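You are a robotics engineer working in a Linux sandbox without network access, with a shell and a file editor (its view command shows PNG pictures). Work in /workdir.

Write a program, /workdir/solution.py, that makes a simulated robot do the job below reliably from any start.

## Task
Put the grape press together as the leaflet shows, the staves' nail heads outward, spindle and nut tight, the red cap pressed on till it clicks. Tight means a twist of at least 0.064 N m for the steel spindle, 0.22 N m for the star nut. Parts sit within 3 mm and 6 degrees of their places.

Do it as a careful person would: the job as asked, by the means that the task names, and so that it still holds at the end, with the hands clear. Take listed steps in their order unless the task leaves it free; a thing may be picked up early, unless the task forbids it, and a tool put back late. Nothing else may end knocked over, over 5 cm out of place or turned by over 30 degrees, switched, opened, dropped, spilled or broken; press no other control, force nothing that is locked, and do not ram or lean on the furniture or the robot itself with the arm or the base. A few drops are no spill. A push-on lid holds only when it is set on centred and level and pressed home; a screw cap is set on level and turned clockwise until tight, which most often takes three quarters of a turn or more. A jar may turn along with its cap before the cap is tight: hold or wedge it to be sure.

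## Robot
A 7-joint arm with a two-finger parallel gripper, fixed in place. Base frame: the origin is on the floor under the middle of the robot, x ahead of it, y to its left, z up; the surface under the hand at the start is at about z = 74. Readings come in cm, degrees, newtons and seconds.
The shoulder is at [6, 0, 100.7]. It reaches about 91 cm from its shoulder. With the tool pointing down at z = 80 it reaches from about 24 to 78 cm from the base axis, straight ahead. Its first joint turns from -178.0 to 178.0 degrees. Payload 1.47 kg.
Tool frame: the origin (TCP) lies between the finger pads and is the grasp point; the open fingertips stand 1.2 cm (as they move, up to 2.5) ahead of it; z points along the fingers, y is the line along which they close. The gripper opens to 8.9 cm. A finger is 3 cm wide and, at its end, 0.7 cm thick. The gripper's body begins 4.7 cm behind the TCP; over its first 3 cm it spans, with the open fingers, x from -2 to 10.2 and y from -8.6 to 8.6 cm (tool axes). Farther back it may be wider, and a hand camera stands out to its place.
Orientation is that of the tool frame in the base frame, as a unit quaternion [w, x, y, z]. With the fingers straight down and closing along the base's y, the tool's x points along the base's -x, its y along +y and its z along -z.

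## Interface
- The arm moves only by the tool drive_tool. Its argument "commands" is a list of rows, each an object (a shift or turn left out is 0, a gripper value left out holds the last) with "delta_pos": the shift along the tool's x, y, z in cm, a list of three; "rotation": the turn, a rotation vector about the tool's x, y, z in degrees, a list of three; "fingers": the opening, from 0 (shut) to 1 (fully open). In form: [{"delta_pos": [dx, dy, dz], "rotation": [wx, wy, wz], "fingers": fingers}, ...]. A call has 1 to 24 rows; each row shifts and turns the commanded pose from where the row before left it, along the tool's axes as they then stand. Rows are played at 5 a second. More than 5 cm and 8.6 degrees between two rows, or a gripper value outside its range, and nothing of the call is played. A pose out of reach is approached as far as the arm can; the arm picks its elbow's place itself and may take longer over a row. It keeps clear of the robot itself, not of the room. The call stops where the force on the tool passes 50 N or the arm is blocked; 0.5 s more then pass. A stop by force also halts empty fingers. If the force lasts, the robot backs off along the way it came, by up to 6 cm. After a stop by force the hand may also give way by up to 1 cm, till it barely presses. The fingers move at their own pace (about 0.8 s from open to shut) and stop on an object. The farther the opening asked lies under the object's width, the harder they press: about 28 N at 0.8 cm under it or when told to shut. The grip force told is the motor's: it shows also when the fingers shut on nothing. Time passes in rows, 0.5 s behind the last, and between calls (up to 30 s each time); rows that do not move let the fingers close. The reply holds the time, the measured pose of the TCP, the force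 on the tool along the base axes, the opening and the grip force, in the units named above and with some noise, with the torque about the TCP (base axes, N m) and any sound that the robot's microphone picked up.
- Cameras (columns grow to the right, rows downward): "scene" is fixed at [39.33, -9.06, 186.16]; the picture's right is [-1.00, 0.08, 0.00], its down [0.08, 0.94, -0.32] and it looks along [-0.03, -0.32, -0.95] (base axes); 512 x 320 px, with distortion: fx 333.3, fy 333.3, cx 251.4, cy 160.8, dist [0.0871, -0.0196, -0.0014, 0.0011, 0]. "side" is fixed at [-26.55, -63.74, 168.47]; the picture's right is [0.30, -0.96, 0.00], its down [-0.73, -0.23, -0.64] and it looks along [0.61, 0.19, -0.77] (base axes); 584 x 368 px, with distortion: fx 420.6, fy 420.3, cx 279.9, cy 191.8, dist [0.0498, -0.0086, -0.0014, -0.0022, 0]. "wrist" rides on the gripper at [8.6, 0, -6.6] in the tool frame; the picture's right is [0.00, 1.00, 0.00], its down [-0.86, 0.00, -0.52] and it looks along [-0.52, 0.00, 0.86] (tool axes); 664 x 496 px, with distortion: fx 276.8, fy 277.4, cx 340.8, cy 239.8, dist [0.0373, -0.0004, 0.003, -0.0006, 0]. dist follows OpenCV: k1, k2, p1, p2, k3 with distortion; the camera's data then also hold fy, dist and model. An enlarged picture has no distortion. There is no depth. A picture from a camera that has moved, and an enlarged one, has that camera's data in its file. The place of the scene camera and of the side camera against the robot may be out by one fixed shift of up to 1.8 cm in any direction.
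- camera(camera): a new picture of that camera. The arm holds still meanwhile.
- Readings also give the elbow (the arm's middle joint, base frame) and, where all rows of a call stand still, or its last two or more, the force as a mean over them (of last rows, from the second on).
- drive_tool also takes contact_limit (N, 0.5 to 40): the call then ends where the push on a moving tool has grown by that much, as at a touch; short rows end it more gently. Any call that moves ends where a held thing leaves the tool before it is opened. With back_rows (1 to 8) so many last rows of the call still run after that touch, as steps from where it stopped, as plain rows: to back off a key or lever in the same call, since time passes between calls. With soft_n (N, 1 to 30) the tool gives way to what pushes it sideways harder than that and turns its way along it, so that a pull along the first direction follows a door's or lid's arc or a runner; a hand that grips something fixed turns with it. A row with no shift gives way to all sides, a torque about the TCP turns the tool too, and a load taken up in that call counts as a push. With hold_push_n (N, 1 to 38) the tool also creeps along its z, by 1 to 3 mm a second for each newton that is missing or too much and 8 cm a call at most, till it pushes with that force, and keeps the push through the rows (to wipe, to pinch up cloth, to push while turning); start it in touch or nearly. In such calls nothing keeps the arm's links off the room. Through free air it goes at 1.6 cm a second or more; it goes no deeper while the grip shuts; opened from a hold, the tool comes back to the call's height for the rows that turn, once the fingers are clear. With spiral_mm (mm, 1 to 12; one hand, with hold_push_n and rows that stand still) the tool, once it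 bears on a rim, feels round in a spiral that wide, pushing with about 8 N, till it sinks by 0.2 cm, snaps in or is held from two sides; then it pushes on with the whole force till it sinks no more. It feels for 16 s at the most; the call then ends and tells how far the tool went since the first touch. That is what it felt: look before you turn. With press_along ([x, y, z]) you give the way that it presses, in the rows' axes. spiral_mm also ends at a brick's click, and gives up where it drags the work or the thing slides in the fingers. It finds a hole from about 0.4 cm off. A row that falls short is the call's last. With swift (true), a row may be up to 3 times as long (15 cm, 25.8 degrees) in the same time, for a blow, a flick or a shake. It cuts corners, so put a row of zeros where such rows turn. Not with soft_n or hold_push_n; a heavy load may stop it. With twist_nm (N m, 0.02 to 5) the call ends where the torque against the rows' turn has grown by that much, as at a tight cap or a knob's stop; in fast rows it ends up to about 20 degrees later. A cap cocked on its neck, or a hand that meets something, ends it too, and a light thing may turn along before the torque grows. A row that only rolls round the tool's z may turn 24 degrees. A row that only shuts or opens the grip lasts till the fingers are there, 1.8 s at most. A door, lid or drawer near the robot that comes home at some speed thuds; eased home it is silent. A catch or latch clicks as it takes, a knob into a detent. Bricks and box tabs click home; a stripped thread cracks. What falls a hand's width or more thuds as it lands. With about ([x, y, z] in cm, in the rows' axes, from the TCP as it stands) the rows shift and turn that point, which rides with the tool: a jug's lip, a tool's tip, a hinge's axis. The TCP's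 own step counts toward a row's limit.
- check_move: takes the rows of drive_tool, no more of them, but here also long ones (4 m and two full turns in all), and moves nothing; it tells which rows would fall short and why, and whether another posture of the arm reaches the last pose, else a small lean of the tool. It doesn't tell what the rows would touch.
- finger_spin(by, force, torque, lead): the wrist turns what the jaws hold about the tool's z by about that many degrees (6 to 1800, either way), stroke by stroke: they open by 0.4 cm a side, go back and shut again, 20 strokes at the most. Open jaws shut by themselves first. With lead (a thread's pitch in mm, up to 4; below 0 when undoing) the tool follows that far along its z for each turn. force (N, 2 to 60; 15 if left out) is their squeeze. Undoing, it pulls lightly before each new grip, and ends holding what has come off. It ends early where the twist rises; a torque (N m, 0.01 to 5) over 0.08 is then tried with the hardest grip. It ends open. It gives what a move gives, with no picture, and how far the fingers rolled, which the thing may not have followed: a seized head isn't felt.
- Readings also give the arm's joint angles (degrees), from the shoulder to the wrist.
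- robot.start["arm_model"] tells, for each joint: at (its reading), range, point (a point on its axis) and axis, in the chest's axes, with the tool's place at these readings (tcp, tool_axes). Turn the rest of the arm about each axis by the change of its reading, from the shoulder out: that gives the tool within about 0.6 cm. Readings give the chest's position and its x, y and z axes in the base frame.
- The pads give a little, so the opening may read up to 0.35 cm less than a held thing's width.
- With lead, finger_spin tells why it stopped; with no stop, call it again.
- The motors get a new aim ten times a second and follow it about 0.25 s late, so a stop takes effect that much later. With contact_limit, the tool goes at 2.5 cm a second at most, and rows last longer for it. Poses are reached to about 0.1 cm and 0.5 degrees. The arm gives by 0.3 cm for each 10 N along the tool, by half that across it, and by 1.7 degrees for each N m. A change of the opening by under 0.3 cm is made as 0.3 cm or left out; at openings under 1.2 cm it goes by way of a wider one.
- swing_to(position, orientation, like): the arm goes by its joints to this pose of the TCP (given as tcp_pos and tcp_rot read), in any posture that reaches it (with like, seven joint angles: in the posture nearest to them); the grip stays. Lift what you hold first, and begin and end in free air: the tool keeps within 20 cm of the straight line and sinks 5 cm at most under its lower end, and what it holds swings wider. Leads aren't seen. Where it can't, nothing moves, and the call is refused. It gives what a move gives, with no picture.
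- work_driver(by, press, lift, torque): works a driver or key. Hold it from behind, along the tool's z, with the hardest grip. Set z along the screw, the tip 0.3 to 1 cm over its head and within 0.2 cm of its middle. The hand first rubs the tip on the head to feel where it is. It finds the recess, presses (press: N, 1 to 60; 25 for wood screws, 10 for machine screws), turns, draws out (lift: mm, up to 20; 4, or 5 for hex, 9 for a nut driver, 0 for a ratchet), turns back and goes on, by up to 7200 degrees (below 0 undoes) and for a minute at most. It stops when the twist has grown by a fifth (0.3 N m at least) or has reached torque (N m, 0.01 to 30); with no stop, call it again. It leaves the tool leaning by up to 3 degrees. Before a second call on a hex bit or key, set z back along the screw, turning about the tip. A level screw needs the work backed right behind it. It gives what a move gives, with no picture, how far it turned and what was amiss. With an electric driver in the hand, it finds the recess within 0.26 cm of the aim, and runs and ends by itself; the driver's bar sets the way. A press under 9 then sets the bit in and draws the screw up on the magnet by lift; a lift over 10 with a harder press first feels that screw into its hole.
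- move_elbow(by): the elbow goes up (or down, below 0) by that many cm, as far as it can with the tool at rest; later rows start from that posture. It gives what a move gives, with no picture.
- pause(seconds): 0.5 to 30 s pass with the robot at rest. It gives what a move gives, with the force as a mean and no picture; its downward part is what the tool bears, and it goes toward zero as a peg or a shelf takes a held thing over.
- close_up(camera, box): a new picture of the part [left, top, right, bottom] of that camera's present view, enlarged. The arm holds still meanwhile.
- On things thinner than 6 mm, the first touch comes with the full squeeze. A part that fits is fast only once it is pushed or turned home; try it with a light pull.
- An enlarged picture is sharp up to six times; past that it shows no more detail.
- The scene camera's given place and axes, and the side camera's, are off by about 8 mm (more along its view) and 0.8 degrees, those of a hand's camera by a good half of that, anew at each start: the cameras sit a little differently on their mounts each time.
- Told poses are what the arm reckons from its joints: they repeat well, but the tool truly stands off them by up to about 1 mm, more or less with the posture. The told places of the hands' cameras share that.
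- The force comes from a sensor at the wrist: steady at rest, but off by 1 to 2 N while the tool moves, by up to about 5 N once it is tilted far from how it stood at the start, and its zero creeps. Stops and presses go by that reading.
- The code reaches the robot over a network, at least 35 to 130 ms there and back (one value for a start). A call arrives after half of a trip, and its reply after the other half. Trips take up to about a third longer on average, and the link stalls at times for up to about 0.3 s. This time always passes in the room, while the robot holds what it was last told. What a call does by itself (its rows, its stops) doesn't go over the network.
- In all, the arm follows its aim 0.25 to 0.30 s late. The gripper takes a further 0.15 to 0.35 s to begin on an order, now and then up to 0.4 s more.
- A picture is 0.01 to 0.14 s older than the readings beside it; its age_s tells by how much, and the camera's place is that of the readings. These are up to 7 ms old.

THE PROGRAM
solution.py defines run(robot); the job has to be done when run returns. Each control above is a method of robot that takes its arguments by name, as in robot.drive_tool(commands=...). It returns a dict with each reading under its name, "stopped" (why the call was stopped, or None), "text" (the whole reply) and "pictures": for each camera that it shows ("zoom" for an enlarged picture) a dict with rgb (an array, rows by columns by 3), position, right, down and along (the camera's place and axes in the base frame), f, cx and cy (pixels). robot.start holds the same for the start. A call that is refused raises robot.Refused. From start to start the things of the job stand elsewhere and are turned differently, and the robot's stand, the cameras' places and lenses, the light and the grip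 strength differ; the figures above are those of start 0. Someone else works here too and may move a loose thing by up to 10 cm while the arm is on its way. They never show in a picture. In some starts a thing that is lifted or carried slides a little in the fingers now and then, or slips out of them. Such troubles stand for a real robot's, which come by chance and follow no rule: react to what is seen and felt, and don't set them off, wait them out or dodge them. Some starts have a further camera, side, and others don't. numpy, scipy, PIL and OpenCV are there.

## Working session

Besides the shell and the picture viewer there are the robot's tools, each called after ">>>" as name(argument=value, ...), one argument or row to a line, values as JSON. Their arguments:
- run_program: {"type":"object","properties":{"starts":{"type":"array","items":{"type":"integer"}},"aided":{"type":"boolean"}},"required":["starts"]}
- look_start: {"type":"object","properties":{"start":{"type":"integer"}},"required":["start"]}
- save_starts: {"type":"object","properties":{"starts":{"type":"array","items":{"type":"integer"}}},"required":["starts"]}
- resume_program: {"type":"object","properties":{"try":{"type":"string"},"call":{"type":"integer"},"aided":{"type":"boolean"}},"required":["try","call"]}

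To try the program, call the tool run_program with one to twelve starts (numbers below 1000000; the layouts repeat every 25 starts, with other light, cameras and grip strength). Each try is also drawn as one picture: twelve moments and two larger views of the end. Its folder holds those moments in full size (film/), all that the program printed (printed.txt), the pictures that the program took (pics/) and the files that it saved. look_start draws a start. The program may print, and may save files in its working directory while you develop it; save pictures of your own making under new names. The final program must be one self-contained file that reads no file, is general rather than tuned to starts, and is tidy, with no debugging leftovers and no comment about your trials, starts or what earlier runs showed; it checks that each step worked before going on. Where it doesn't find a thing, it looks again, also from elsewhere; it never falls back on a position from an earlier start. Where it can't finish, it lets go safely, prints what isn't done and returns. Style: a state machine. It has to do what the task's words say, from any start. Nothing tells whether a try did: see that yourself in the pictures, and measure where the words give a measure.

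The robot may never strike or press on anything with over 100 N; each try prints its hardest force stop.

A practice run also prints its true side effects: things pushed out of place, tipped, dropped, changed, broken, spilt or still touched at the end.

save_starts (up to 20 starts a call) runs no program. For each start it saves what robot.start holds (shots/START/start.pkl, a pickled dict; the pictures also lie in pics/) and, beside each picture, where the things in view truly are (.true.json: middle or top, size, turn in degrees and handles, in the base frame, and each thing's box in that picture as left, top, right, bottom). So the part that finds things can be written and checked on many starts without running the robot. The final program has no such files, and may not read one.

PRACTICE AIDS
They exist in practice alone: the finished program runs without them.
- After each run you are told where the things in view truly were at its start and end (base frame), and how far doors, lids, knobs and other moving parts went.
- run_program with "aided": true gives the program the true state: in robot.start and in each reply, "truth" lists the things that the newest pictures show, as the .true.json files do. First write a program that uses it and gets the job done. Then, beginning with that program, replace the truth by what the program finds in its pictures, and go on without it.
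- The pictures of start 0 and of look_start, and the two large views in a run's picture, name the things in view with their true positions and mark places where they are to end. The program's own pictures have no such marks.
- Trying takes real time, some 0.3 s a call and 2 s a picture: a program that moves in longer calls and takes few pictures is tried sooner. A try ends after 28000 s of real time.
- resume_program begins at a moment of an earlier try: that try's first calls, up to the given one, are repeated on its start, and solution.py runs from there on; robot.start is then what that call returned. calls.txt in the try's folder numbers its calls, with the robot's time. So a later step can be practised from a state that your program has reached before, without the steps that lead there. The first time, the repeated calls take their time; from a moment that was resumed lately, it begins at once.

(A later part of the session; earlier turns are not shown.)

```bash
cd /workdir/dev; cat p7_eyes.py; sed -n 1,330p p8_job.py
```

```text
# ---------------------------------------------------------------- keeping the world in step with the pictures

ROUND_FAR = ((0, 55), (-28, 55), (28, 55))
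ROUND_NEAR = ((22, 40), (-22, 40))
ROUND_WIDE = ((-55, 50), (55, 50))


class Eyes:
    """Moves the wrist camera about, and finds and follows things in its pictures."""

    def __init__(self, arm, world):
        self.arm, self.world, self.tone = arm, world, None

    def travel(self, goal):
        """Goes to a tool pose over everything that is in the way."""
        arm = self.arm
        for again in (False, True):
            stopped = arm.line(*self.world.route(arm.aim, goal, arm.width, arm.load))
            if stopped:
                raise Trouble(f"the arm did not get through ({stopped})")
            arm.raise_elbow()
            if again or not arm.twisted():
                break
            arm.untwist()

    def look(self):
        return classify(self.arm.picture(), self.tone)

    def overview(self, bearing, stops):
        """Pictures of the table from high up, at bearings and distances round the shoulder."""
        views = []
        for aside, distance in stops:
            self.travel(self.arm.chain.from_polar(bearing + aside, distance, TABLE + 38, 31))
            views.append(self.arm.picture())
        if self.tone is None:
            self.tone = table_tone(views)
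        return [classify(view, self.tone) for view in views]

    def inspect(self, point, rolls=(-75, 75), away=13.0):
        """Pictures of a place from several sides."""
        views = []
        for roll in sorted(rolls, key=lambda r: abs(r - self.arm.joints[6])):
            self.travel(self.world.vantage(point, roll, self.arm.width, away))
            views.append(self.look())
        return views

    def covers(self, kind, T, *skip):
        load = self.arm.load
        return self.world.covers(kind, T, *skip) + ([(load[0].mesh, self.arm.tool @ load[1])] if load else [])

    def shape(self, thing):
        """The kind to search for: the rack is known by the staves that stand in it."""
        if thing is self.world.rack:
            return rack_kind(SLOTS if thing.local is None else [stave.local for stave in self.world.riders(thing)])
        return thing.kind

    def seeds(self, thing, search, near=None):
        """Places on the table where the pictures show a thing's colour and no known thing accounts for it."""
        kind = search.kind
        return [p for p in search.seeds(TABLE + min(apply(kind.rests[0], kind.centre)[2], 4))
                if self.world.on_table(p) > 0.5 and (near is None or np.linalg.norm((p - near)[:2]) < 14)
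                and all(np.linalg.norm((p - q)[:2]) > 3 for q in thing.barren)]

    def searcher(self, thing, views):
        others = self.world.known(thing, *self.world.riders(thing))
        return Search(self.shape(thing), views, [(other.kind, other.pose) for other in others])

    def search(self, thing, views, ways=1, near=None):
        """The pose that the pictures bear out best, among the first ways in which the thing can lie, or None."""
        world, search = self.world, self.searcher(thing, views)
        kind, best = search.kind, (0.75, None)
        found = [f for p in self.seeds(thing, search, near)[:10] for f in search.around(
            (p[0], p[1], world.level(p) if thing in world.parts else TABLE), kind.rests[:ways], 0.7 * kind.radius + 1)]
        for score, T in sorted(found, key=lambda f: -f[0])[:2 + len(kind.rests[:ways])]:
            shown = [view for view, _ in search.best_views(apply(T, kind.centre))]
            covers = self.covers(kind, T, thing, *world.riders(thing))
            T, share = fit_pose(kind.mesh, T, shown, (1, 1, 0.05, 0.1, 0.1, 5), WIDE, covers)
            if score > 0.2 and score + share > best[0]:
                best = score + share, search.spun(T)
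        return best[1]

    def make_out(self, thing, search, places):
        """The pose of a part that may lie at any slant near one of the places; None if no pose is borne out."""
        kind, world, random = thing.kind, self.world, np.random.default_rng(0)
        fellows = [other.middle for other in world.known(thing) if other.kind is kind]

        def rate(T, bonus=0.0, sigma=(0.6, 0.6, 0.5, 10, 10, 10)):
            views = [view for view, _ in search.best_views(apply(T, kind.centre))]
            covers = self.covers(kind, T, thing)
            T, share = fit_pose(kind.mesh, T, views, sigma, (0.9, 0.7) + WIDE + FINE[-1:], covers)
            middle = apply(T, kind.centre)
            barred = world.on_table(middle) < 0.5 or any(np.linalg.norm(middle - p) < 1 for p in fellows)
            sunk = max(world.sunk(apply(T, kind.mesh.V)) - 0.2, 0)
            colour = search.match([T], 0)[0][0]
            marks = nail_score(kind, T, views, covers) + thread_score(kind, T, views, covers)
            return share + 0.4 * colour + 0.15 * marks + bonus - barred - 0.4 * sunk, T

        rated = [] if thing.local is None else [rate(thing.pose, 0.12 if thing.base else 0.0)]
        for p in places:
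            for floor in {world.level(p + (x, y, 0)) for x, y in product((-3, 0, 3), repeat=2)}:
                rated += [rate(T) for _, T in search.around((p[0], p[1], floor), kind.rests, 3.0)[:6]]
            rated += [rate(T) for T in search.anyhow(p, 4.5, world.points(thing), 24)]
        middle = shift(*kind.bounds.reshape(3, 2).mean(1))
        for size in (1.0, 1.0, 0.6, 0.4):
            for T in leaders(kind, rated, 3):
                jolts = [nudge(size * random.normal(0, (0.5, 0.5, 0.5, 14, 14, 14))) for _ in range(5)]
                rated += [rate(T @ middle @ J @ inv(middle)) for J in jolts + [turn(x=180), turn(y=180), turn(z=180)]]
        for T in leaders(kind, rated, 3) + [T for _, T in rated[:1]]:
            resting = search.spun(kind.settled(T, world.level(apply(T, kind.centre))))
            rated += [rate(shift(*aside) @ resting, 0.06, (0.6, 0.6, 0.03, 0.2, 0.2, 10))
                      for aside in [(0, 0), *circle(0.35, 4)]]
        merit, T = max(rated, key=lambda f: f[0], default=(0, None))
        return T if merit > 0.85 else None

    def refit(self, thing, views, sigma, reaches, T=None, frame=None):
        """A thing's pose after fitting it to the pictures, and whether they really show it there."""
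        T, kind = thing.pose if T is None else T, thing.kind
        covers = self.covers(kind, T, thing)
        T, share = fit_pose(kind.mesh, T, views, sigma, reaches, covers, frame)
        colour = max(colour_share(kind, T, view, covers) for view in views)
        return T, share if colour > 0.25 or share > 0.7 else 0.0

    def follow(self, base, views, sigma=(0.5, 0.5, 0.03, 0.05, 0.05, 2)):
        """Refits the pan, the rack or the stand with what stands firmly in it. False if it is not there."""
        riders = [thing for thing in self.world.riders(base) if base is not self.world.pan or thing.kind is SPINDLE]
        mesh = base.kind.mesh.joined([(thing.kind.mesh, thing.local) for thing in riders])
        covers = self.covers(base.kind, base.pose, base, *riders)
        for reaches in (FINE, WIDE + FINE[-1:]):
            T, share = fit_pose(mesh, base.pose, views, sigma, reaches, covers, base.pose)
            if share > (0.62 if reaches is FINE else 0.45):
                base.put(flat(*T[:2, 3], TABLE, yaw_of(T)))
                return True
        return False

    def refresh(self, views, place, *skip):
        """Notes where loose parts near a place have gone, if the pictures show them elsewhere."""
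        for thing in self.world.known(*skip):
            if thing in self.world.parts and thing.base is None and np.linalg.norm((thing.middle - place)[:2]) < 22:
                if self.refit(thing, views, (0.3, 0.3, 0.03, 0.2, 0.2, 3), WIDE)[1] < 0.45:
                    T = self.search(thing, views, None, thing.middle)
                    if T is not None:
                        thing.put(T)
                        thing.doubtful = True

    def held(self, view, in_doubt):
        """Where the load is in the hand, allowing for a slide or a swing between the pads; None if it is not seen."""
        kind, start = self.arm.load[0], view.tool @ self.arm.load[1]
        pads = view.tool @ shift(z=tip(self.arm.width) - 0.6)
        T, share = fit_pose(kind.mesh, start, [view], (0.25, 0.03, 0.1, 0.7, 3, 0.7), FINE, frame=pads)
        if share < (0.55 if in_doubt else 0.35):
            down, best = -pads[2, :3] * (1, 0, 1), share
            for slide, swing in product(np.arange(0, 2.5, 0.45), (0, -10, 10, -22, 22, -35, 35)):
                frame = pads @ turn(y=swing)
                U, other = fit_pose(kind.mesh, frame @ shift(*slide * down) @ inv(pads) @ start, [view],
                                    (0.4, 0.03, 0.3, 1, 6, 1), WIDE + FINE[-1:], frame=frame)
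                x, y, z = apply(inv(pads) @ U, kind.dots).T
                gripped = np.abs(y[(np.abs(x) < 1.4) & (z < 0.1)]).max(initial=0) > self.arm.width / 2 - 0.1
                slid = np.linalg.norm((inv(pads) @ U @ inv(start) @ pads)[:3, 3])
                merit = other - 0.12 - 0.1 * slid - 0.002 * abs(swing)
                if gripped and merit > best:
                    T, share, best = U, other, merit
        return inv(view.tool) @ T if share > 0.25 else None


# ---------------------------------------------------------------- the job

TOUCH = 4.0
GIVE = 0.015
EASY_REACH = 61.0
PATIENCE = 8
NUT_TWIST = 0.32
PROBES = np.array([(0, 0), (0, 0), (0.14, 0), (-0.14, 0), (0, 0.14), (0, -0.14), (0.25, 0.1), (-0.25, 0.1)])
STUBBY = (GRID, PLATE, NUT, CAP, SPOUT)
ANGULAR = (STAVE, BOARD, NUT, SPOUT)


def likes(kind, T):
    """The poses in which a thing looks the same; of a round thing on its side, those with a nearly level x axis."""
    if kind.round and 10 < tilt_of(T) < 170:
        level_x = np.degrees(np.arctan2(-T[2, 0], T[2, 1]))
        return [T @ turn(z=level_x + slant) @ S for S in kind.same[::9] for slant in (0, -7, 7, -14, 14)]
    return [T @ S for S in kind.same]


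class Seat:
    """Where a kind of thing can go: poses in the frame of a base, or on the table.

    Lowered there, the thing can first touch `mouth` above, and is in once it is less than `play` above.
    The hand may let go up to `drop` above. A fastened thing ends `travel` lower. `swerve` is how far
    the thing keeps along its own x and y, low down and high up, to pass what is in its way.
    """

    def __init__(self, kind, base, places, mouth, play=0.3, drop=0.0, travel=0.0, swerve=((0, 0), (0, 0)), roll=0.0):
        self.kind, self.base, self.places, self.mouth, self.play = kind, base, places, mouth, play
        self.drop, self.travel, self.swerve, self.roll = drop, travel, swerve, roll

    @property
    def frame(self):
        return np.eye(4) if self.base is None else self.base.pose

    def station(self, world, thing, grips):
        poses = [T for place in self.places for T in likes(self.kind, self.frame @ place)]
        lean = 70 if self.base is not world.pan else 25 if self.kind is SPINDLE else 46
        return Station(world, thing, poses, grips, self.drop, self.roll, lean)

    def holds(self, thing):
        """Whether a thing is in this seat, or on its thread."""
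        _, angle, goal = self.kind.offset(thing.pose, self.frame @ self.places[0])
        x, y, z = thing.middle - apply(goal, self.kind.centre)
        askew = tilt_of(thing.pose) if self.travel else angle
        return np.hypot(x, y) < 0.3 and -self.travel - 0.5 < z < 0.3 and askew < 5


def on_table(kind, places):
    """A seat on the bare table, where the first touch is the end of the way."""
    return Seat(kind, None, places, 0.5, play=2.0)


def leaflet_steps(world):
    """The seats on the press in the leaflet's order; of the staves and the boards, the farther ones first."""
    pan = world.pan

    def far_first(places):
        return sorted(places, key=lambda T: -world.chain.distance(pan.pose @ T @ shift(y=2)))

    return [Seat(SPINDLE, pan, [shift(z=6.95)], 0.1, travel=0.9, roll=-90),
            Seat(GRID, pan, [shift(z=7.0)], 14.25, drop=3.0),
            *(Seat(STAVE, pan, [T], 1.6, drop=1.15)
              for T in far_first([turn(z=18 + 36 * k) @ flat(5.78, 0, 7.0, 90) for k in range(10)])),
            Seat(HOOP, pan, [shift(z=14.2)], 1.6),
            *(Seat(BOARD, pan, [T], 7.2, play=1.1, swerve=((0, 0.12), (0, -0.3)))
              for T in far_first([flat(0, 0, 8.6, 0), flat(0, 0, 8.6, 180)])),
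            Seat(PLATE, pan, [shift(z=16.6)], 4.65),
            Seat(NUT, pan, [shift(z=18.63)], 2.62, travel=1.03, roll=-90),
            Seat(CAP, pan, [shift(z=20.37)], 0.88, travel=0.12),
            Seat(CUP, pan, [shift(15.97, 0, 1.08)], 0.6),
            Seat(SPOUT, pan, [shift(10.5, 0, 6.25)], 1.55, swerve=((0, 0), (0.6, 0)))]


class Job:
    """The state machine. Each state is a method that returns the next state, or None at the end."""

    def __init__(self, robot):
        self.arm = Arm(robot)
        self.world = World(self.arm.chain)
        self.eyes = Eyes(self.arm, self.world)
        scene = robot.start["pictures"]["scene"]
        eye, along = np.array(scene["position"]), np.array(scene["along"])
        self.bearing = self.arm.chain.polar(shift(*eye + along * (TABLE - eye[2]) / along[2]) @ DOWN)[0]
        self.views, self.steps, self.done, self.amiss, self.restart = [], None, [], [], self.survey
        self.thing = self.seat = self.origin = self.plan = self.place = self.lost = self.examined = None
        self.aside, self.free_force = np.zeros(2), np.zeros(3)
        self.setbacks = self.tries = self.moves = 0

    def run(self):
        state = self.survey
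        while state:
            try:
                state = state()
            except (Trouble, self.arm.robot.Refused) as trouble:
                state = self.troubled(state, trouble)

    # ---- getting to know the table

    def survey(self):
        """Finds the press and the leaflet."""
        arm, world = self.arm, self.world
        arm.line(shift(z=max(TABLE + 38 - arm.aim[2, 3], 0)) @ arm.aim)
        self.views = self.eyes.overview(self.bearing, ROUND_FAR + (ROUND_WIDE if self.setbacks else ()))
        world.outline = table_outline(self.views)
        pan = None if world.outline is None else self.eyes.search(world.pan, self.views)
        if pan is None:
            raise Trouble("the press is not to be seen")
        world.pan.put(flat(*pan[:2, 3], TABLE, yaw_of(pan)))
        world.leaflet.put(find_leaflet(self.views, world.pan.pose))
        return self.calibrate

    def calibrate(self):
        """Measures how the camera sits on the hand, by looking at the pan from all sides."""
        arm, world = self.arm, self.world
        bearing, distance = arm.chain.polar(world.pan.pose @ DOWN)[:2]
        for back, height, lean, roll in ((3, 26.5, 0, 100), (5, 20, 12, 0), (3, 26.5, 0, -100)):
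            self.eyes.travel(arm.chain.from_polar(bearing, min(distance, 60) - back, TABLE + height, lean, 0, roll))
            self.views.append(self.eyes.look())
        self.align()
        return self.gauge if distance < 73 else self.identify

    def align(self):
        measured = calibrate(self.views, self.world.pan.pose)
        if measured is None:
            raise Trouble("the pictures of the pan do not agree")
        self.arm.mount = measured[0]
        self.world.pan.put(measured[1])
        for view in self.views:
            view.cam = view.tool @ self.arm.mount

    def gauge(self):
        """Touches the pan's floor lightly with the shut fingers, to learn how high the hand truly stands."""
        arm = self.arm
        bearing, distance = arm.chain.polar(self.world.pan.pose @ DOWN)[:2]
        nearer = np.clip(distance - 68, 0, 2.5)
        floor = arm.chain.from_polar(bearing, distance - nearer, TABLE + 7.0 + tip(0), 0, 0, -90)
        arm.fingers(0)
        self.eyes.travel(shift(z=3) @ floor)
        touched = arm.line(shift(z=0.8) @ floor, step=0.5, contact_limit=TOUCH) or arm.line(
            shift(z=-1.2) @ floor, step=0.17, contact_limit=TOUCH)
        arm.line(shift(z=-0.2) @ arm.aim)
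        excess = arm.tool[2, 3] - floor[2, 3]
        if not touched or abs(excess) > 0.8:
            raise Trouble("the pan's floor is not felt where it is seen")
        arm.excess += excess
        arm.line(shift(z=4) @ floor, step=1.5)
        arm.settle()
        arm.fingers(FULL_OPENING)
        arm.line(arm.chain.from_polar(bearing, min(distance, 60) - 3, TABLE + 26.5, 0, 0, -90))
        for view in self.views:
            view.tool = shift(z=-excess) @ view.tool
        self.align()
        return self.identify

    def identify(self):
        """Finds the rack, the stand and the loose parts, the large ones first."""
        world, eyes = self.world, self.eyes
        self.views = [classify(view, eyes.tone) for view in self.views[:-3]] + eyes.overview(self.bearing, ROUND_NEAR)
        world.outline = table_outline(self.views)
        world.leaflet.put(find_leaflet(self.views, world.pan.pose))
        for thing in [world.rack, *world.large, world.stand, *world.small]:
            thing.put(eyes.search(thing, self.views, None if thing.kind is SPOUT else 1))
            if thing is world.rack and thing.local is not None:
                for stave, slot in zip(world.staves, SLOTS):
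                    stave.put(thing.pose @ slot, thing)
            if thing is world.stand and thing.local is not None:
                world.spindle.put(thing.pose @ shift(z=0.8), thing)
        if world.rack.local is None or world.stand.local is None:
            raise Trouble("the rack or the spindle's stand is not to be seen")
        self.steps, self.restart, self.setbacks = leaflet_steps(world), self.choose, 0
        return self.choose

    # ---- what to do next

    def choose(self):
        """Picks the next thing to move and its seat."""
        world = self.world
        if len(self.done) == len(self.steps):
            return self.review
        self.moves += 1
        if self.moves > 8 * PATIENCE or self.setbacks > PATIENCE:
            return self.let_go
        if self.lost:
            self.thing, self.lost.hint = self.lost, self.lost.middle
            return self.find
        if world.chain.distance(world.pan.pose) > EASY_REACH + 2.5 and not self.done:
            return self.make_room
        self.seat = self.steps[len(self.done)]
        spare = [thing for thing in world.parts if thing.kind is self.seat.kind and thing not in self.done]
        self.thing = thing = min(spare, key=self.turn_of)
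        if thing.local is None:
            return self.find
        return self.examine if thing.doubtful else self.resume if self.seat.holds(thing) else self.prepare

    def turn_of(self, thing):
        """Orders like parts: one that is lost or lies on the press, then those with least trouble, strays first."""
        world = self.world
        if thing.local is None:
            return thing.failures > 1, thing.failures, False, 0
        on_press = np.linalg.norm((thing.middle - world.pan.pose[:3, 3])[:2]) < 9 and thing.middle[2] > TABLE + 6
        return not on_press, thing.failures, thing.base is not None, world.chain.distance(thing.pose)

    def resume(self):
        """Goes on with a thing that is already in its seat."""
        seat, thing = self.seat, self.thing
        goal = seat.frame @ seat.places[0]
        self.place = seat.places[0] @ turn(z=yaw_of(inv(goal) @ thing.pose) if thing.kind is NUT else 0)
        sunk = max(goal[2, 3] - thing.pose[2, 3], 0) if seat.travel else 0.0
        thing.put(shift(z=-sunk) @ seat.frame @ self.place, seat.base)
        return self.fasten if seat.travel else self.check

    def make_room(self):
        """The press stands too far off: plans to slide it nearer, and first puts aside what is in its way."""
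        world, pan = self.world, self.world.pan.pose
        toward = flat(0, 0, 0, yaw_of(inv(pan)) + world.chain.polar(pan @ DOWN)[0] + 180)
        board, options = rect(-9.93, 19.74, -9.76, 9.76), []
        for aside in range(-40, 41, 10):
            ends = [shift(*apply(toward @ turn(z=aside), (length, 0, 0))) for length in np.arange(1, 16, 0.25)]
            end = next((T for T in ends if world.chain.distance(pan @ T) < EASY_REACH), ends[-1])
            hulls = [cv2.convexHull(np.float32(np.vstack([board, board + T[:2, 3]]))) for T in (np.eye(4), end)]

            def blocks(thing):
                P = summits(apply(inv(pan) @ thing.pose, thing.kind.dots), 0.8)[:, :2]
                now, then = (np.array([-cv2.pointPolygonTest(hull, p, True) for p in P.tolist()]) for hull in hulls)
                return (then < np.minimum(now - 0.1, 0.6 if thing is world.rack else 1.5)).any()

            blocking = [thing for thing in world.known(world.pan) if thing.base is None and blocks(thing)]
            if all(thing in world.parts for thing in blocking):
                options.append((4 * len(blocking) + np.linalg.norm(end[:2, 3]) + 50 * (end is ends[-1]), end, blocking))
        if not options:
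            raise Trouble("the press is out of reach and hemmed in")
        _, end, blocking = min(options, key=lambda option: option[0])
        if not blocking:
            self.thing, self.seat = world.pan, Seat(PAN, None, [pan @ end], 0)
            return self.prepare
        self.thing = blocking[0]
        if self.thing.doubtful:
            return self.examine
        swept = [apply(pan @ shift(*end[:3, 3] * u), PAN.dots) for u in (0.5, 1.0, 1.3)]
        spots = world.free_spots(self.thing, self.thing.kind.rests[0], self.thing.middle, swept)
        self.seat = on_table(self.thing.kind, [T for spot in spots for T in spot])
        return self.prepare

    def find(self):
        """Looks for a thing that is not where it was: near that place first, then over the whole table."""
        world, eyes, thing = self.world, self.eyes, self.thing
        self.arm.fingers(FULL_OPENING)
        for near, stops in ((thing.hint, None), (None, ROUND_FAR + ROUND_NEAR), (None, ROUND_WIDE)):
            if stops or near is not None:
                views = eyes.overview(self.bearing, stops) if stops else eyes.inspect(near, away=22)
                T = eyes.search(thing, views, None if thing in world.parts else 1, near)
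                if T is None and thing in world.parts:
                    search = eyes.searcher(thing, views)
                    T = eyes.make_out(thing, search, eyes.seeds(thing, search, near)[:3])
                if T is not None:
                    thing.put(T)
                    thing.doubtful, self.lost = thing in world.parts, None
                    return self.choose
        thing.barren = []
        raise Trouble(f"the {thing.kind.name} is not to be seen")

    def examine(self):
        """Makes out from near by how a thing lies."""
        eyes, thing, place = self.eyes, self.thing, self.thing.middle
        self.arm.fingers(FULL_OPENING)
        views = eyes.inspect(place, np.array([-80, 0, 80]) + (0, 35, -35)[self.setbacks % 3], 11)
        for base in (self.world.rack, self.world.pan):
            if np.linalg.norm((base.middle - place)[:2]) < 18:
                eyes.follow(base, views)
        if thing.failures:
            eyes.refresh(views, place, thing, *self.done)
        thing.put(eyes.make_out(thing, eyes.searcher(thing, views), [place]))
        thing.doubtful, self.examined = False, thing
        if thing.local is None:
            thing.lose(place)
        return self.choose

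    def prepare(self):
        """Chooses a grip; if none works both at the thing and at its seat, a place to set it down between."""
        world, thing, seat = self.world, self.thing, self.seat
        grips = thing.kind.grips
        if not seat.places:
            raise Trouble("there is no free place on the table")
        source = Station(world, thing, likes(thing.kind, thing.pose), grips)
        self.plan = choose_grip(source, seat.station(world, thing, grips))
        if self.plan is None and thing is not world.pan:
            self.seat, self.plan = self.detour(source)
        if self.plan is None:
            others = any(other.kind is thing.kind and not other.failures
                         for other in world.parts if other not in (thing, *self.done))
            if others or thing is world.pan:
                raise Trouble(f"there is no way to grip the {thing.kind.name} yet")
            return self.drag if thing is self.examined else self.examine
        self.place, self.tries = inv(self.seat.frame) @ self.plan.target, 0
        self.arm.heard.clear()
        return self.approach

    def stopovers(self):
        """Seats in which the thing could wait: a free slot of the rack, the stand, or a free place on the table."""
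        world, thing, kind = self.world, self.thing, self.thing.kind
        if kind is STAVE:
            P = world.points(thing, world.rack)[:, :2]
            free = [S for S in SLOTS if np.linalg.norm(P - (world.rack.pose @ S)[:2, 3], axis=1).min() > 2]
            for S in sorted(free, key=lambda S: world.chain.distance(world.rack.pose @ S)):
                yield Seat(kind, world.rack, [S, S @ turn(z=180)], 1.25, drop=0.85)
        if kind is SPINDLE:
            yield Seat(kind, world.stand, [shift(z=0.8)], 3.75)
        front = world.chain.from_polar(self.bearing, 46, TABLE)[:3, 3]
        for rest in kind.rests[kind is SPINDLE:]:
            for spot in world.free_spots(thing, rest, front):
                for k in range(0, len(spot), 3):
                    yield on_table(kind, spot[k:k + 3])

    def detour(self, source):
        """The easiest stopover, with the plan to get there, of those from which the seat is the fewest moves away."""
        world, thing, kind = self.world, self.thing, self.thing.kind
        stops = {stop: stop.station(world, thing, kind.grips) for stop in self.stopovers()}
        goals, reached = [(0.0, self.seat.station(world, thing, kind.grips))], set()
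        while goals and any(source.best(g) for g in range(len(kind.grips))):
            linked, options = [], []
            for stop in [stop for stop in stops if stop not in reached]:
                links = [(cost + link.cost, link) for cost, goal in goals[:4]
                         for link in [choose_grip(stops[stop], goal)] if link]
                if links:
                    cost, link = min(links, key=lambda f: f[0])
                    poses = likes(kind, link.source) + kind.slanted(link.source)
```

```bash
cd /workdir/dev; sed -n 330,740p p8_job.py; cat z_dev.py
```

```text
                    poses = likes(kind, link.source) + kind.slanted(link.source)
                    linked.append((cost, Station(world, thing, poses, kind.grips)))
                    reached.add(stop)
                    plan = choose_grip(source, linked[-1][1])
                    if plan:
                        options.append((cost + plan.cost + 2 * (stop.base is None), stop, plan))
            if options:
                return min(options, key=lambda option: option[0])[1:]
            goals = sorted(linked, key=lambda f: f[0])
        if kind in ANGULAR and len(thing.makeshifts) % 2 == 0:
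            loose = Station(world, thing, [thing.pose], loosened(kind.grips))
            for stop in [stop for stop in stops if stop.base is None]:
                plan = choose_grip(loose, Station(world, thing, stops[stop].poses, loose.grips, lean=50))
                if plan:
                    thing.makeshifts.append((thing.middle, np.zeros(3)))
                    return stop, plan
        return self.seat, None

    def drag(self):
        """No grip fits where the thing lies: draws it into the open with the shut fingertips."""
        arm, thing = self.arm, self.thing
        press, way = len(thing.makeshifts) < 2 * PATIENCE and choose_drag(self.world, thing) or (None, np.zeros(3))
        thing.makeshifts.append((thing.middle, way))
        if press is None:
            thing.lose(thing.middle)
            raise Trouble(f"there is no way to get at the {thing.kind.name}")
        arm.fingers(0)
        self.eyes.travel(shift(z=0.8) @ press @ shift(z=-5))
        if not arm.line(shift(z=0.8) @ press, step=0.6, contact_limit=TOUCH):
            arm.settle()
            push = float(np.clip(5 + arm.force[2], 1, 10))
            arm.line(shift(z=-0.7) @ press, step=0.17, contact_limit=TOUCH)
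            start = arm.tool
            arm.line(start, shift(*way) @ start, step=0.35, contact_limit=15,
                     hold_push_n=push, press_along=(-start[2, :3]).tolist())
            thing.put(shift(*(arm.tool - start)[:2, 3]) @ thing.pose)
            arm.line(shift(z=max(start[2, 3] - arm.tool[2, 3], 0) + 0.8) @ arm.tool, step=1.0)
        arm.line(arm.aim @ shift(z=-5), step=1.5)
        thing.doubtful = True
        return self.choose

    # ---- taking a thing

    def approach(self):
        """Hovers over the thing and makes sure of its pose."""
        arm, world, eyes, thing, plan = self.arm, self.world, self.eyes, self.thing, self.plan
        arm.fingers(plan.opening)
        eyes.travel(world.hover(plan.take, plan.opening))
        views, before = [eyes.look()], thing.pose
        base = thing if thing is world.pan else thing.base
        if base and not eyes.follow(base, views):
            self.lost = base
            return self.choose
        if thing is not world.pan:
            sure = base or thing is self.examined
            sigma = (0.15, 0.15, 0.03, 1.5, 1.5, 1.5) if sure else (0.5, 0.5, 0.03, 0.2, 0.2, 4)
            T, share = eyes.refit(thing, views, sigma, FINE if sure else WIDE + FINE[-1:])
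            if share < (0.6 if base is world.rack else 0.35):
                thing.hint, thing.doubtful = thing.middle, True
                if base is not world.rack:
                    thing.put(None)
                return self.choose
            thing.put(T, base)
        gap, angle, _ = thing.kind.offset(thing.pose, before)
        if gap > 0.6 or angle > 8:
            return self.choose
        plan.source = thing.kind.offset(plan.source, thing.pose)[2]
        plan.take = plan.source @ plan.grip
        return self.grasp

    def grasp(self):
        """Goes down gently, shuts the fingers and checks that they hold the right width."""
        arm, world, thing, plan = self.arm, self.world, self.thing, self.plan
        self.eyes.travel(shift(z=max(world.lift(plan.take, plan.opening, world.points()), 2.0)) @ plan.take)
        stopped = arm.line(plan.take, step=0.6, contact_limit=TOUCH)
        if stopped and arm.tool[2, 3] > plan.take[2, 3] + 0.25:
            raise Trouble(f"the fingers met something on their way to the {thing.kind.name}")
        arm.fingers(0 if plan.loose else plan.width - (0.35 if thing.kind is CUP else 1.0))
        if not plan.least < arm.width < plan.width + 0.35:
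            arm.fingers(plan.opening)
            raise Trouble(f"the fingers missed the {thing.kind.name}")
        if thing is world.pan:
            return self.slide
        slip = (inv(arm.tool) @ plan.take)[:3, 3] * (1, 0, 1)
        arm.load = thing.kind, shift(*slip) @ inv(plan.grip)
        source = inv(thing.base.pose) @ plan.source if thing.base else plan.source
        self.origin = Seat(thing.kind, thing.base, [source], 1.25)
        thing.put(None)
        self.examined = None
        if arm.line(shift(z=2) @ arm.aim, step=0.7, contact_limit=15):
            raise Trouble(f"the {thing.kind.name} is caught")
        return self.carry

    def slide(self):
        """Draws the press nearer by its rim."""
        arm, pan, plan = self.arm, self.world.pan, self.plan
        start = arm.tool
        arm.line(shift(*plan.leave[:2, 3] - plan.take[:2, 3]) @ arm.aim, step=0.5, contact_limit=38)
        arm.line(arm.tool)
        arm.fingers(plan.release)
        pan.put(shift(*arm.tool[:2, 3] - start[:2, 3]) @ pan.pose)
        arm.line(shift(z=4) @ arm.aim)
        arm.fingers(FULL_OPENING)
        if not self.eyes.follow(pan, self.eyes.inspect(pan.middle, (0,), 20), (1, 1, 0.03, 0.05, 0.05, 5)):
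            self.lost = pan
        self.moves = 0
        return self.choose

    # ---- putting it in its seat

    def seated_tool(self):
        """The tool's pose when the load is in its seat."""
        return self.seat.frame @ self.place @ inv(self.arm.load[1])

    def carry(self):
        """Brings the load over its seat, and measures both it and the seat in one picture."""
        arm, world, eyes, seat = self.arm, self.world, self.eyes, self.seat
        leave = self.seated_tool()
        above = max(world.lift(leave, arm.width, world.points(), arm.load), seat.mouth + 2) + 3 * self.plan.loose
        eyes.travel(shift(z=above) @ leave)
        view = eyes.look()
        if arm.width < self.plan.least:
            arm.load = None
            raise Dropped("it is no longer between the fingers")
        local = None if self.plan.loose else eyes.held(view, self.tries >= 2)
        if local is not None:
            arm.load = seat.kind, local
        if np.linalg.norm(rotvec(inv(leave) @ self.seated_tool())) > 10:
            return self.feel
        if seat.base and not eyes.follow(seat.base, [view]):
            self.lost = seat.base
            raise Trouble(f"the {seat.base.kind.name} is not where it was")
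        self.free_force = arm.force
        self.aside = (seat.frame @ self.place)[:2, :2] @ PROBES[self.tries] * (seat.base is not None)
        return self.lower

    def lower(self):
        """Lowers the load, slowly where it enters and where it comes to rest, and gives way to what guides it."""
        arm, seat = self.arm, self.seat
        leave = self.seated_tool()
        short = min(rise(leave, hand_boxes(self.plan.release), self.world.points(), 0.1), seat.drop)
        end = short if short > 0.05 else -0.25
        low, high = np.array(seat.swerve) @ (seat.frame @ self.place)[:2, :2].T

        def at(height):
            return shift(*self.aside + low + (high - low) * ramp(height, 2.6, 5.5), height) @ leave

        heights = [arm.aim[2, 3] - leave[2, 3]]
        while heights[-1] > end:
            careful = -0.7 < heights[-1] - seat.mouth < 0.9 or heights[-1] < end + 0.8
            heights.append(max(heights[-1] - (0.17 if careful else 0.5), end))
        arm.line(at(heights[0]), step=1.0)
        stopped = arm.follow([at(height) for height in heights[1:]], contact_limit=TOUCH)
        reached = arm.tool[2, 3] - leave[2, 3]
        if not stopped or reached < max(short + seat.play, seat.drop) or self.plan.loose:
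            return self.start_thread if seat.kind is SPINDLE and seat.travel else self.release
        if reached < min(heights[0], seat.mouth) - 0.15:
            self.aside += (arm.tool - at(reached))[:2, 3] + GIVE * (arm.force - self.free_force)[:2]
            return self.lower
        return self.feel

    def feel(self):
        """The load bears on something: feels for the hole with a stubby thing, or looks again and tries aside."""
        arm, seat = self.arm, self.seat
        leave = self.seated_tool()
        self.tries += 1
        if seat.base is None and self.tries > 2:
            return self.release
        if self.tries == len(PROBES):
            raise Trouble(f"the {seat.kind.name} does not go in")
        if seat.base is self.world.stand and arm.tool[2, 3] - leave[2, 3] < seat.mouth - 0.7 and self.tries < 6:
            return self.stir
        if seat.kind in STUBBY and seat.base and self.tries % 2 and arm.tool[2, 3] - leave[2, 3] < seat.mouth + 0.5:
            arm.rest(3, hold_push_n=8, spiral_mm=4, press_along=(-arm.aim[2, :3]).tolist())
            if arm.tool[2, 3] - leave[2, 3] < seat.mouth - 0.3:
                self.aside = (arm.tool - leave)[:2, 3]
                return self.lower
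        arm.line(shift(z=1) @ arm.aim, step=0.5)
        return self.carry

    def stir(self):
        """The spindle's shoulder bears on the stand: narrowing circles of its stub draw the stand right under it."""
        arm = self.arm
        centre = shift(z=0.35) @ arm.tool
        spiral = [shift(*circle(r, 1, 30 * k)[0]) @ centre for k, r in enumerate(np.linspace(0.22, 0.08, 84))]
        arm.follow([centre, *spiral, centre])
        self.aside = (centre - self.seated_tool())[:2, 3]
        return self.lower

    def release(self):
        arm, seat = self.arm, self.seat
        arm.load = None
        self.thing.put(seat.frame @ self.place, seat.base)
        arm.fingers(self.plan.release)
        return self.fasten if seat.travel else self.check

    def check(self):
        """Backs off and sees whether the thing sits in its seat."""
        arm, world, eyes, thing, seat = self.arm, self.world, self.eyes, self.thing, self.seat
        thing.put(shift(z=-seat.travel) @ seat.frame @ self.place, seat.base)
        arm.line(shift(z=max(world.lift(arm.aim, arm.width, world.points()), 5)) @ arm.aim, step=1.5)
        if seat not in self.steps:
            thing.doubtful = True
            return self.choose
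        if not self.sits(thing, [eyes.look()]) and not self.sits(thing, eyes.inspect(thing.middle)):
            raise Trouble(f"the {thing.kind.name} does not sit in its place")
        self.done.append(thing)
        self.setbacks = self.moves = 0
        return self.choose

    def sits(self, thing, views):
        """Whether the pictures show a thing where it is taken to be."""
        if thing.base and not self.eyes.follow(thing.base, views):
            return False
        T, share = self.eyes.refit(thing, views, (0.08, 0.08, 0.4, 2, 2, 2), (0.5, 0.35) + FINE, frame=thing.pose)
        x, y, z = apply(T, thing.kind.centre) - thing.middle
        return share > 0.35 and np.hypot(x, y) < 0.3 and -0.5 < z < 0.33 and thing.kind.offset(T, thing.pose)[1] < 5

    # ---- fastening

    def fasten(self):
        return {SPINDLE: self.screw_spindle, NUT: self.screw_nut, CAP: self.press_cap}[self.seat.kind]

    def way_left(self):
        """How much farther the thing has to go down until it is fast."""
        return (self.thing.pose - self.seat.frame @ self.place)[2, 3] + self.seat.travel

    def start_thread(self):
        """Turns the spindle into the first of its thread, and tries it with a light pull."""
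        arm = self.arm
        axis = shift(*apply(arm.tool @ arm.load[1], (0, 0, 0)))
        start = shift(z=-0.1) @ arm.aim
        sweep = 200 if tilt_of(arm.aim) > 172 and arm.joints[6] < -55 else 90
        arm.follow([axis @ turn(z=-a) @ inv(axis) @ start for a in np.arange(0, sweep + 1, 7.5)], twist_nm=0.3)
        bearing = arm.aim
        arm.line(shift(z=0.2) @ bearing)
        if not arm.line(shift(z=1.1) @ bearing, step=0.12, contact_limit=5):
            return self.feel
        arm.line(bearing)
        return self.release

    def stroke(self, width, sink, twist):
        """Rolls back with open fingers, grips and turns three quarters. True if the twist ended it."""
        arm = self.arm
        arm.fingers(width + 1.1)
        arm.roll(-90 * np.floor((arm.chain.polar(arm.aim)[5] + 150) / 90))
        arm.raise_elbow()
        arm.fingers(width - 1.0)
        arm.rest(2)
        arm.line(shift(*GIVE * arm.force[:2]) @ arm.aim)
        by = 150 - arm.chain.polar(arm.aim)[5]
        return arm.roll(by, sink=sink * by / 360, twist_nm=twist) is not None

    def upright_over(self, local, width):
        """Brings the open hand, pointing straight down, to a pose in the frame of the thing."""
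        arm = self.arm
        goal = self.thing.pose @ local @ DOWN @ shift(z=-tip(width))
        rolls = [goal @ turn(z=a) for a in range(0, 360, 90)]
        goal = min(rolls, key=lambda T: abs(arm.chain.polar(T)[5] - arm.chain.polar(arm.aim)[5]))
        if tilt_of(arm.aim) < 178 or np.linalg.norm((goal - arm.aim)[:3, 3]) > 1.5:
            self.eyes.travel(shift(z=5) @ goal)
            if arm.line(goal, step=0.7, contact_limit=TOUCH):
                raise Trouble(f"the fingers met the {self.thing.kind.name}")

    def screw_spindle(self):
        arm = self.arm
        self.upright_over(shift(z=10.7), 1.2)
        home = arm.aim[2, 3] - self.way_left()
        for _ in range(12):
            twisted = self.stroke(1.2, 0.15, 0.07)
            if arm.aim[2, 3] < home + (0.3 if twisted else -0.1):
                break
        arm.fingers(2.4)
        arm.roll(-arm.chain.polar(arm.aim)[5])
        for _ in range(4):
            stopped = arm.read(arm.robot.finger_spin(by=720, force=20, torque=0.1, lead=1.5))
            arm.aim = arm.tool
            if stopped and "torque asked" in stopped:
                return self.check
        raise Trouble("the spindle does not come tight")

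    def screw_nut(self):
        arm = self.arm
        self.upright_over(shift(z=0.55), 5.4)
        lowest = arm.aim[2, 3] - self.way_left() - 0.1
        for _ in range(20):
            if self.stroke(5.4, 0.175 if arm.aim[2, 3] > lowest else 0, 0.13) and self.tighten():
                self.place = self.place @ turn(z=wrap(yaw_of(inv(self.thing.pose) @ arm.tool @ DOWN), 90))
                arm.fingers(6.5)
                return self.check
        raise Trouble("the star nut does not come tight")

    def tighten(self):
        """Turns the nut in small steps and reads the twist at rest. True once that is well over what is asked."""
        arm = self.arm
        arm.fingers(6.5)
        arm.roll(-90 * np.round(arm.chain.polar(arm.aim)[5] / 90))
        arm.rest(2)
        free = arm.twist
        arm.fingers(4.4)
        for step in range(40):
            arm.roll(2)
            twist = abs(arm.twist - free)
            if step >= 2 and twist > NUT_TWIST:
                return True
            if step >= 20 and twist < 0.06:
                break
        return False

    def press_cap(self):
        """Presses the cap with the shut fingertips, a little harder each time, until it clicks."""
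        arm = self.arm
        self.eyes.travel(shift(z=3) @ arm.aim)
        arm.fingers(0)
        top = shift(*apply(self.thing.pose, (0, 0, 1.8))) @ turn(z=yaw_of(arm.aim @ DOWN)) @ DOWN @ shift(z=-tip(0))
        self.eyes.travel(shift(z=1.5) @ top)
        arm.line(shift(z=-0.2) @ top, step=0.17, contact_limit=TOUCH)
        while (not arm.heard_click() and arm.force[2] < 45
               and arm.aim[2, 3] > top[2, 3] - 5.5 and arm.tool[2, 3] > top[2, 3] - 0.8):
            if arm.line(shift(*GIVE * arm.force[:2], -0.13) @ arm.aim):
                break
        arm.line(shift(z=2) @ top, step=0.5)
        arm.fingers(4)
        if not arm.heard_click():
            raise Trouble("the cap did not click")
        return self.check

    # ---- trouble, and the end

    def troubled(self, state, trouble):
        print(f"Trouble in '{state.__name__}': {trouble}")
        self.setbacks += 1
        if self.thing in self.world.parts and self.thing not in self.done:
            self.thing.doubtful = True
            self.thing.failures += not isinstance(trouble, Dropped)
        if state == self.grasp:
            self.world.snags.append(self.plan.take)
        if state == self.examine and self.thing.local is not None:
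            self.thing.lose(self.thing.middle)
        if state in (self.let_go, self.park):
            return self.park if state == self.let_go else self.report
        if self.setbacks > PATIENCE + 2:
            return self.let_go
        return self.trace_drop if isinstance(trouble, Dropped) else self.recover

    def recover(self):
        """Gets clear, and has a thing in the hand put back where it came from."""
        arm = self.arm
        if not arm.load and arm.reply["grip_force"] > 3:
            arm.fingers(arm.width + 1.2)
        if arm.twisted():
            arm.untwist()
        else:
            arm.back_off()
        if arm.load:
            self.seat, self.place, self.tries = self.origin, self.origin.places[0], 0
            self.plan.release = self.plan.opening
            return self.carry
        return self.let_go if self.setbacks > PATIENCE else self.restart

    def trace_drop(self):
        """A thing has left the hand: sees whether it fell into its seat or back into its old place."""
        arm, thing = self.arm, self.thing
        thing.hint, thing.barren = arm.tool[:3, 3] * (1, 1, 0) + (0, 0, TABLE), []
        arm.back_off()
        arm.fingers(self.plan.opening)
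        for seat, place in ((self.seat, self.place), (self.origin, self.origin.places[0])):
            thing.put(seat.frame @ place, seat.base)
            below = np.linalg.norm((thing.middle - thing.hint)[:2]) < 9
            if below and self.sits(thing, self.eyes.inspect(thing.middle)):
                return self.release if seat is self.seat else self.choose
        thing.put(None)
        return self.choose

    def review(self):
        """A last look at the parts that show on the finished press."""
        views = self.eyes.inspect(apply(self.world.pan.pose, (5, 0, 12)), (-80, 0, 80), 18)
        doubtful = [thing for thing in self.done
                    if thing.kind in (STAVE, HOOP, CAP, CUP, SPOUT) and not self.sits(thing, views)]
        self.amiss = [thing for thing in doubtful if not self.sits(thing, self.eyes.inspect(thing.middle))]
        return self.park

    def let_go(self):
        """Gives up. A thing in the hand is first lowered till it stands on what is under it."""
        arm = self.arm
        if arm.load:
            depth = apply(arm.tool @ arm.load[1], arm.load[0].dots)[:, 2].min() - TABLE + 0.3
            arm.line(shift(z=-depth) @ arm.aim, step=0.4, contact_limit=TOUCH)
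            arm.load = None
            arm.fingers(arm.width + 1.2)
            arm.line(shift(z=8) @ arm.aim, step=1.0)
        return self.park

    def park(self):
        arm = self.arm
        self.eyes.travel(arm.chain.from_polar(self.bearing, 45, TABLE + 36))
        return self.report

    def report(self):
        missing = [seat.kind.name for seat in self.steps[len(self.done):]] if self.steps else ["all of it"]
        missing += [f"{thing.kind.name} (not seen in its place at the end)" for thing in self.amiss]
        print("Not done: " + ", ".join(missing) if missing else "The press is put together.")


def run(robot):
    Job(robot).run()


# ================================================================ development wrapper
import pickle as _pk, time as _tm, traceback as _tb
np.set_printoptions(precision=2, suppress=True, linewidth=220)
STOP_AT = __STOP__
SCRIPT = __SCRIPT__
_LOG = []
def _log(*a):
    with open("log.txt", "a") as f: print(*a, file=f)
def _snap(job):
    w = job.world; names = {id(w.pan): 0, id(w.rack): 2, id(w.stand): 3}
    return dict(things=[(t.local, None if t.base is None else names[id(t.base)]) for t in (w.pan, w.leaflet, w.rack, w.stand, *w.parts)],
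                outline=w.outline, mount=job.arm.mount, tone=job.eyes.tone, load=job.arm.load and (job.arm.load[0].name, job.arm.load[1]),
                thing=None if job.thing is None else ([w.pan, w.leaflet, w.rack, w.stand, *w.parts].index(job.thing)), done=[w.parts.index(t) for t in job.done])
def _mesh_name(m):
    for k in (PAN, RACK, STAND, SPINDLE, GRID, STAVE, HOOP, BOARD, PLATE, NUT, CAP, CUP, SPOUT):
        if m is k.mesh: return k.name
        if m.solids[0] is k.mesh.solids[0]: return k.name + "+"
    return "rack*"
def run(robot):
    global fit_pose, colour_share
    t0 = _tm.time(); job = Job(robot); arm = job.arm; cur = ["", 0]
    fit0, col0 = fit_pose, colour_share
    def fit(mesh, T, views, sigma, reaches, covers=(), frame=None):
        U, s = fit0(mesh, T, views, sigma, reaches, covers, frame)
        if cur[0] not in ("survey", "calibrate", "gauge", "identify"):
            c = mesh.centre(); F = pose(R=frame[:3, :3]) if frame is not None else np.eye(4)
            _log("      fit", _mesh_name(mesh), "r%.2f" % reaches[0], "s%.2f" % s, (apply(U, c) - apply(T, c)) @ F[:3, :3], rotvec(inv(F) @ U @ inv(T) @ F).round(1))
        return U, s
    def col(*a):
        s = col0(*a)
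        if s < 0.6: _log("      colour %.2f" % s)
        return s
    fit_pose, colour_share = fit, col
    read0, pic0 = arm.read, arm.picture
    def read(reply):
        if reply.get("stopped") or reply.get("heard"):
            _log("      stop", str(reply.get("stopped"))[:110], reply.get("heard", ""), np.array(reply["tcp_pos"]), "F", reply["ft_force"], "M", reply["moment"], "w", reply["gripper_width"])
        elif cur[0] == "screw_nut" and abs(reply["moment"][2]) > 0.06: _log("      M", reply["moment"][2], reply["joint angles"][6], reply["gripper_width"])
        if "short" in reply.get("text", ""): _log("      text", reply["text"][:300].replace("\n", " "))
        return read0(reply)
    def picture():
        v = pic0(); cur[1] += 1
        _log("      pic", cur[1], "err", (arm.tool - arm.aim)[:3, 3], "q", arm.joints.round().astype(int))
        with open("meta.pkl", "ab") as f:
            _pk.dump(dict(_snap(job), n=cur[1], state=cur[0], tool=v.tool, width=arm.width, lens=(v.f, v.c, v.dist), png=cv2.imencode(".png", v.rgb)[1]), f)
        return v
    arm.read, arm.picture = read, picture
    _pk.dump({k: v for k, v in robot.start.items() if k != "pictures"} | {"pictures": {"scene": {k: v for k, v in robot.start["pictures"]["scene"].items() if k != "rgb"}}}, open("start.pkl", "wb"))
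    rng = np.random.default_rng(int(abs(robot.start["tcp_pos"][0] * 100) + robot.start["pictures"]["wrist"]["rgb"].sum()) % 100000)
    out0, lead0 = job.eyes.make_out, leaders; rated = []
    def lead(kind, R, count):
        if isinstance(R, list): rated[:] = [R]
        return lead0(kind, R, count)
    def make_out(thing, search, places):
        c = cur[0]; cur[0] = "identify"; rated.clear(); T = out0(thing, search, places); cur[0] = c
        if rated: _log("      out", thing.kind.name, *["%.2f %s %s" % ([m for m, X in rated[0] if X is U][0], apply(U, thing.kind.centre).round(1), -U[2, :3]) for U in lead0(thing.kind, rated[0], 2)])
        return T
    globals()["leaders"], job.eyes.make_out = lead, make_out
    pending = {}
    drag0 = choose_drag
    def drag(world, thing):
        f = drag0(world, thing)
        if f: _log("      DRAG", arm.chain.polar(f[0]).round(), f[1], "to", thing.middle + f[1])
        return f
    globals()["choose_drag"] = drag
    def inject():
        leave = job.seated_tool()
        R = [arm.aim] + job.world.route(arm.aim, shift(z=max(job.world.lift(leave, arm.width, job.world.points(), arm.load), job.seat.mouth + 2)) @ leave, arm.width, arm.load)
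        L = rng.uniform(2, 20); P = []
        for a, b in zip(R, R[1:]):
            d = np.linalg.norm((b - a)[:3, 3])
            if d >= L: P.append(shift(*(b - a)[:3, 3] * L / d) @ a); break
            P.append(b); L -= d
        arm.line(*P); arm.line(arm.aim @ turn(*rng.normal(0, 3, 3)))
        _log("      INJECT", arm.load[0].name, (arm.aim - job.plan.take)[:3, 3].round(1))
        arm.load = None; arm.fingers(job.plan.width + 1.5)
        raise Dropped("injected")
    state = job.survey
    while state:
        if SCRIPT and job.steps and not pending:
            job.steps = [job.steps[abs(k) - 1] for k in SCRIPT]; pending = {id(s): k < 0 for s, k in zip(job.steps, SCRIPT)}
        if SCRIPT and state == job.let_go and job.steps and not arm.load and len(job.done) < len(job.steps):
            _log("   GAVE UP", job.steps.pop(len(job.done)).kind.name); job.setbacks = job.moves = 0; state = job.choose
            job.thing.failures = 99
        if state == job.carry and job.steps and pending.get(id(job.steps[len(job.done)])) and job.thing.kind is job.steps[len(job.done)].kind:
            pending[id(job.steps[len(job.done)])] = False; state = inject
        cur[0] = state.__name__
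        extra = ""
        if cur[0] == "approach":
            extra = f"{job.thing.kind.name} w{job.plan.width:.1f}{'~' * job.plan.loose} o{job.plan.opening:.1f} take {arm.chain.polar(job.plan.take).round()} leave {arm.chain.polar(job.plan.leave).round()} -> {job.seat.base.kind.name if job.seat.base else 'table%d' % tilt_of(job.plan.target)}"
        if cur[0] in ("release", "feel", "start_thread") and arm.load:
            extra = f"{(arm.tool - job.seated_tool())[:3, 3]} F {arm.force}"
        if cur[0] == "drag": extra = f"{job.thing.middle} z {job.thing.pose[:3, 2]}"
        if cur[0] == "identify": extra = f"excess {arm.excess:.2f}"; print(extra)
        if cur[0] == "lower": extra = f"{job.aside}" if job.aside.any() else ""
        if cur[0] == "carry": extra = f"w {arm.width} F {arm.force}"
        _log(f"{arm.reply['t']:.0f}/{_tm.time() - t0:.0f} [{len(job.done)}] {cur[0]}", extra)
        if cur[0] == STOP_AT or STOP_AT == len(job.done): break
        try:
            state = state()
        except (Trouble, robot.Refused) as trouble:
            _log("   TROUBLE", trouble); state = job.troubled(state, trouble)
        except Exception:
            _log(_tb.format_exc()); print(_tb.format_exc()[-600:]); break
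    _pk.dump(_snap(job), open("end.pkl", "wb"))
    print("done", len(job.done), "t", arm.reply["t"], "real", round(_tm.time() - t0))
```

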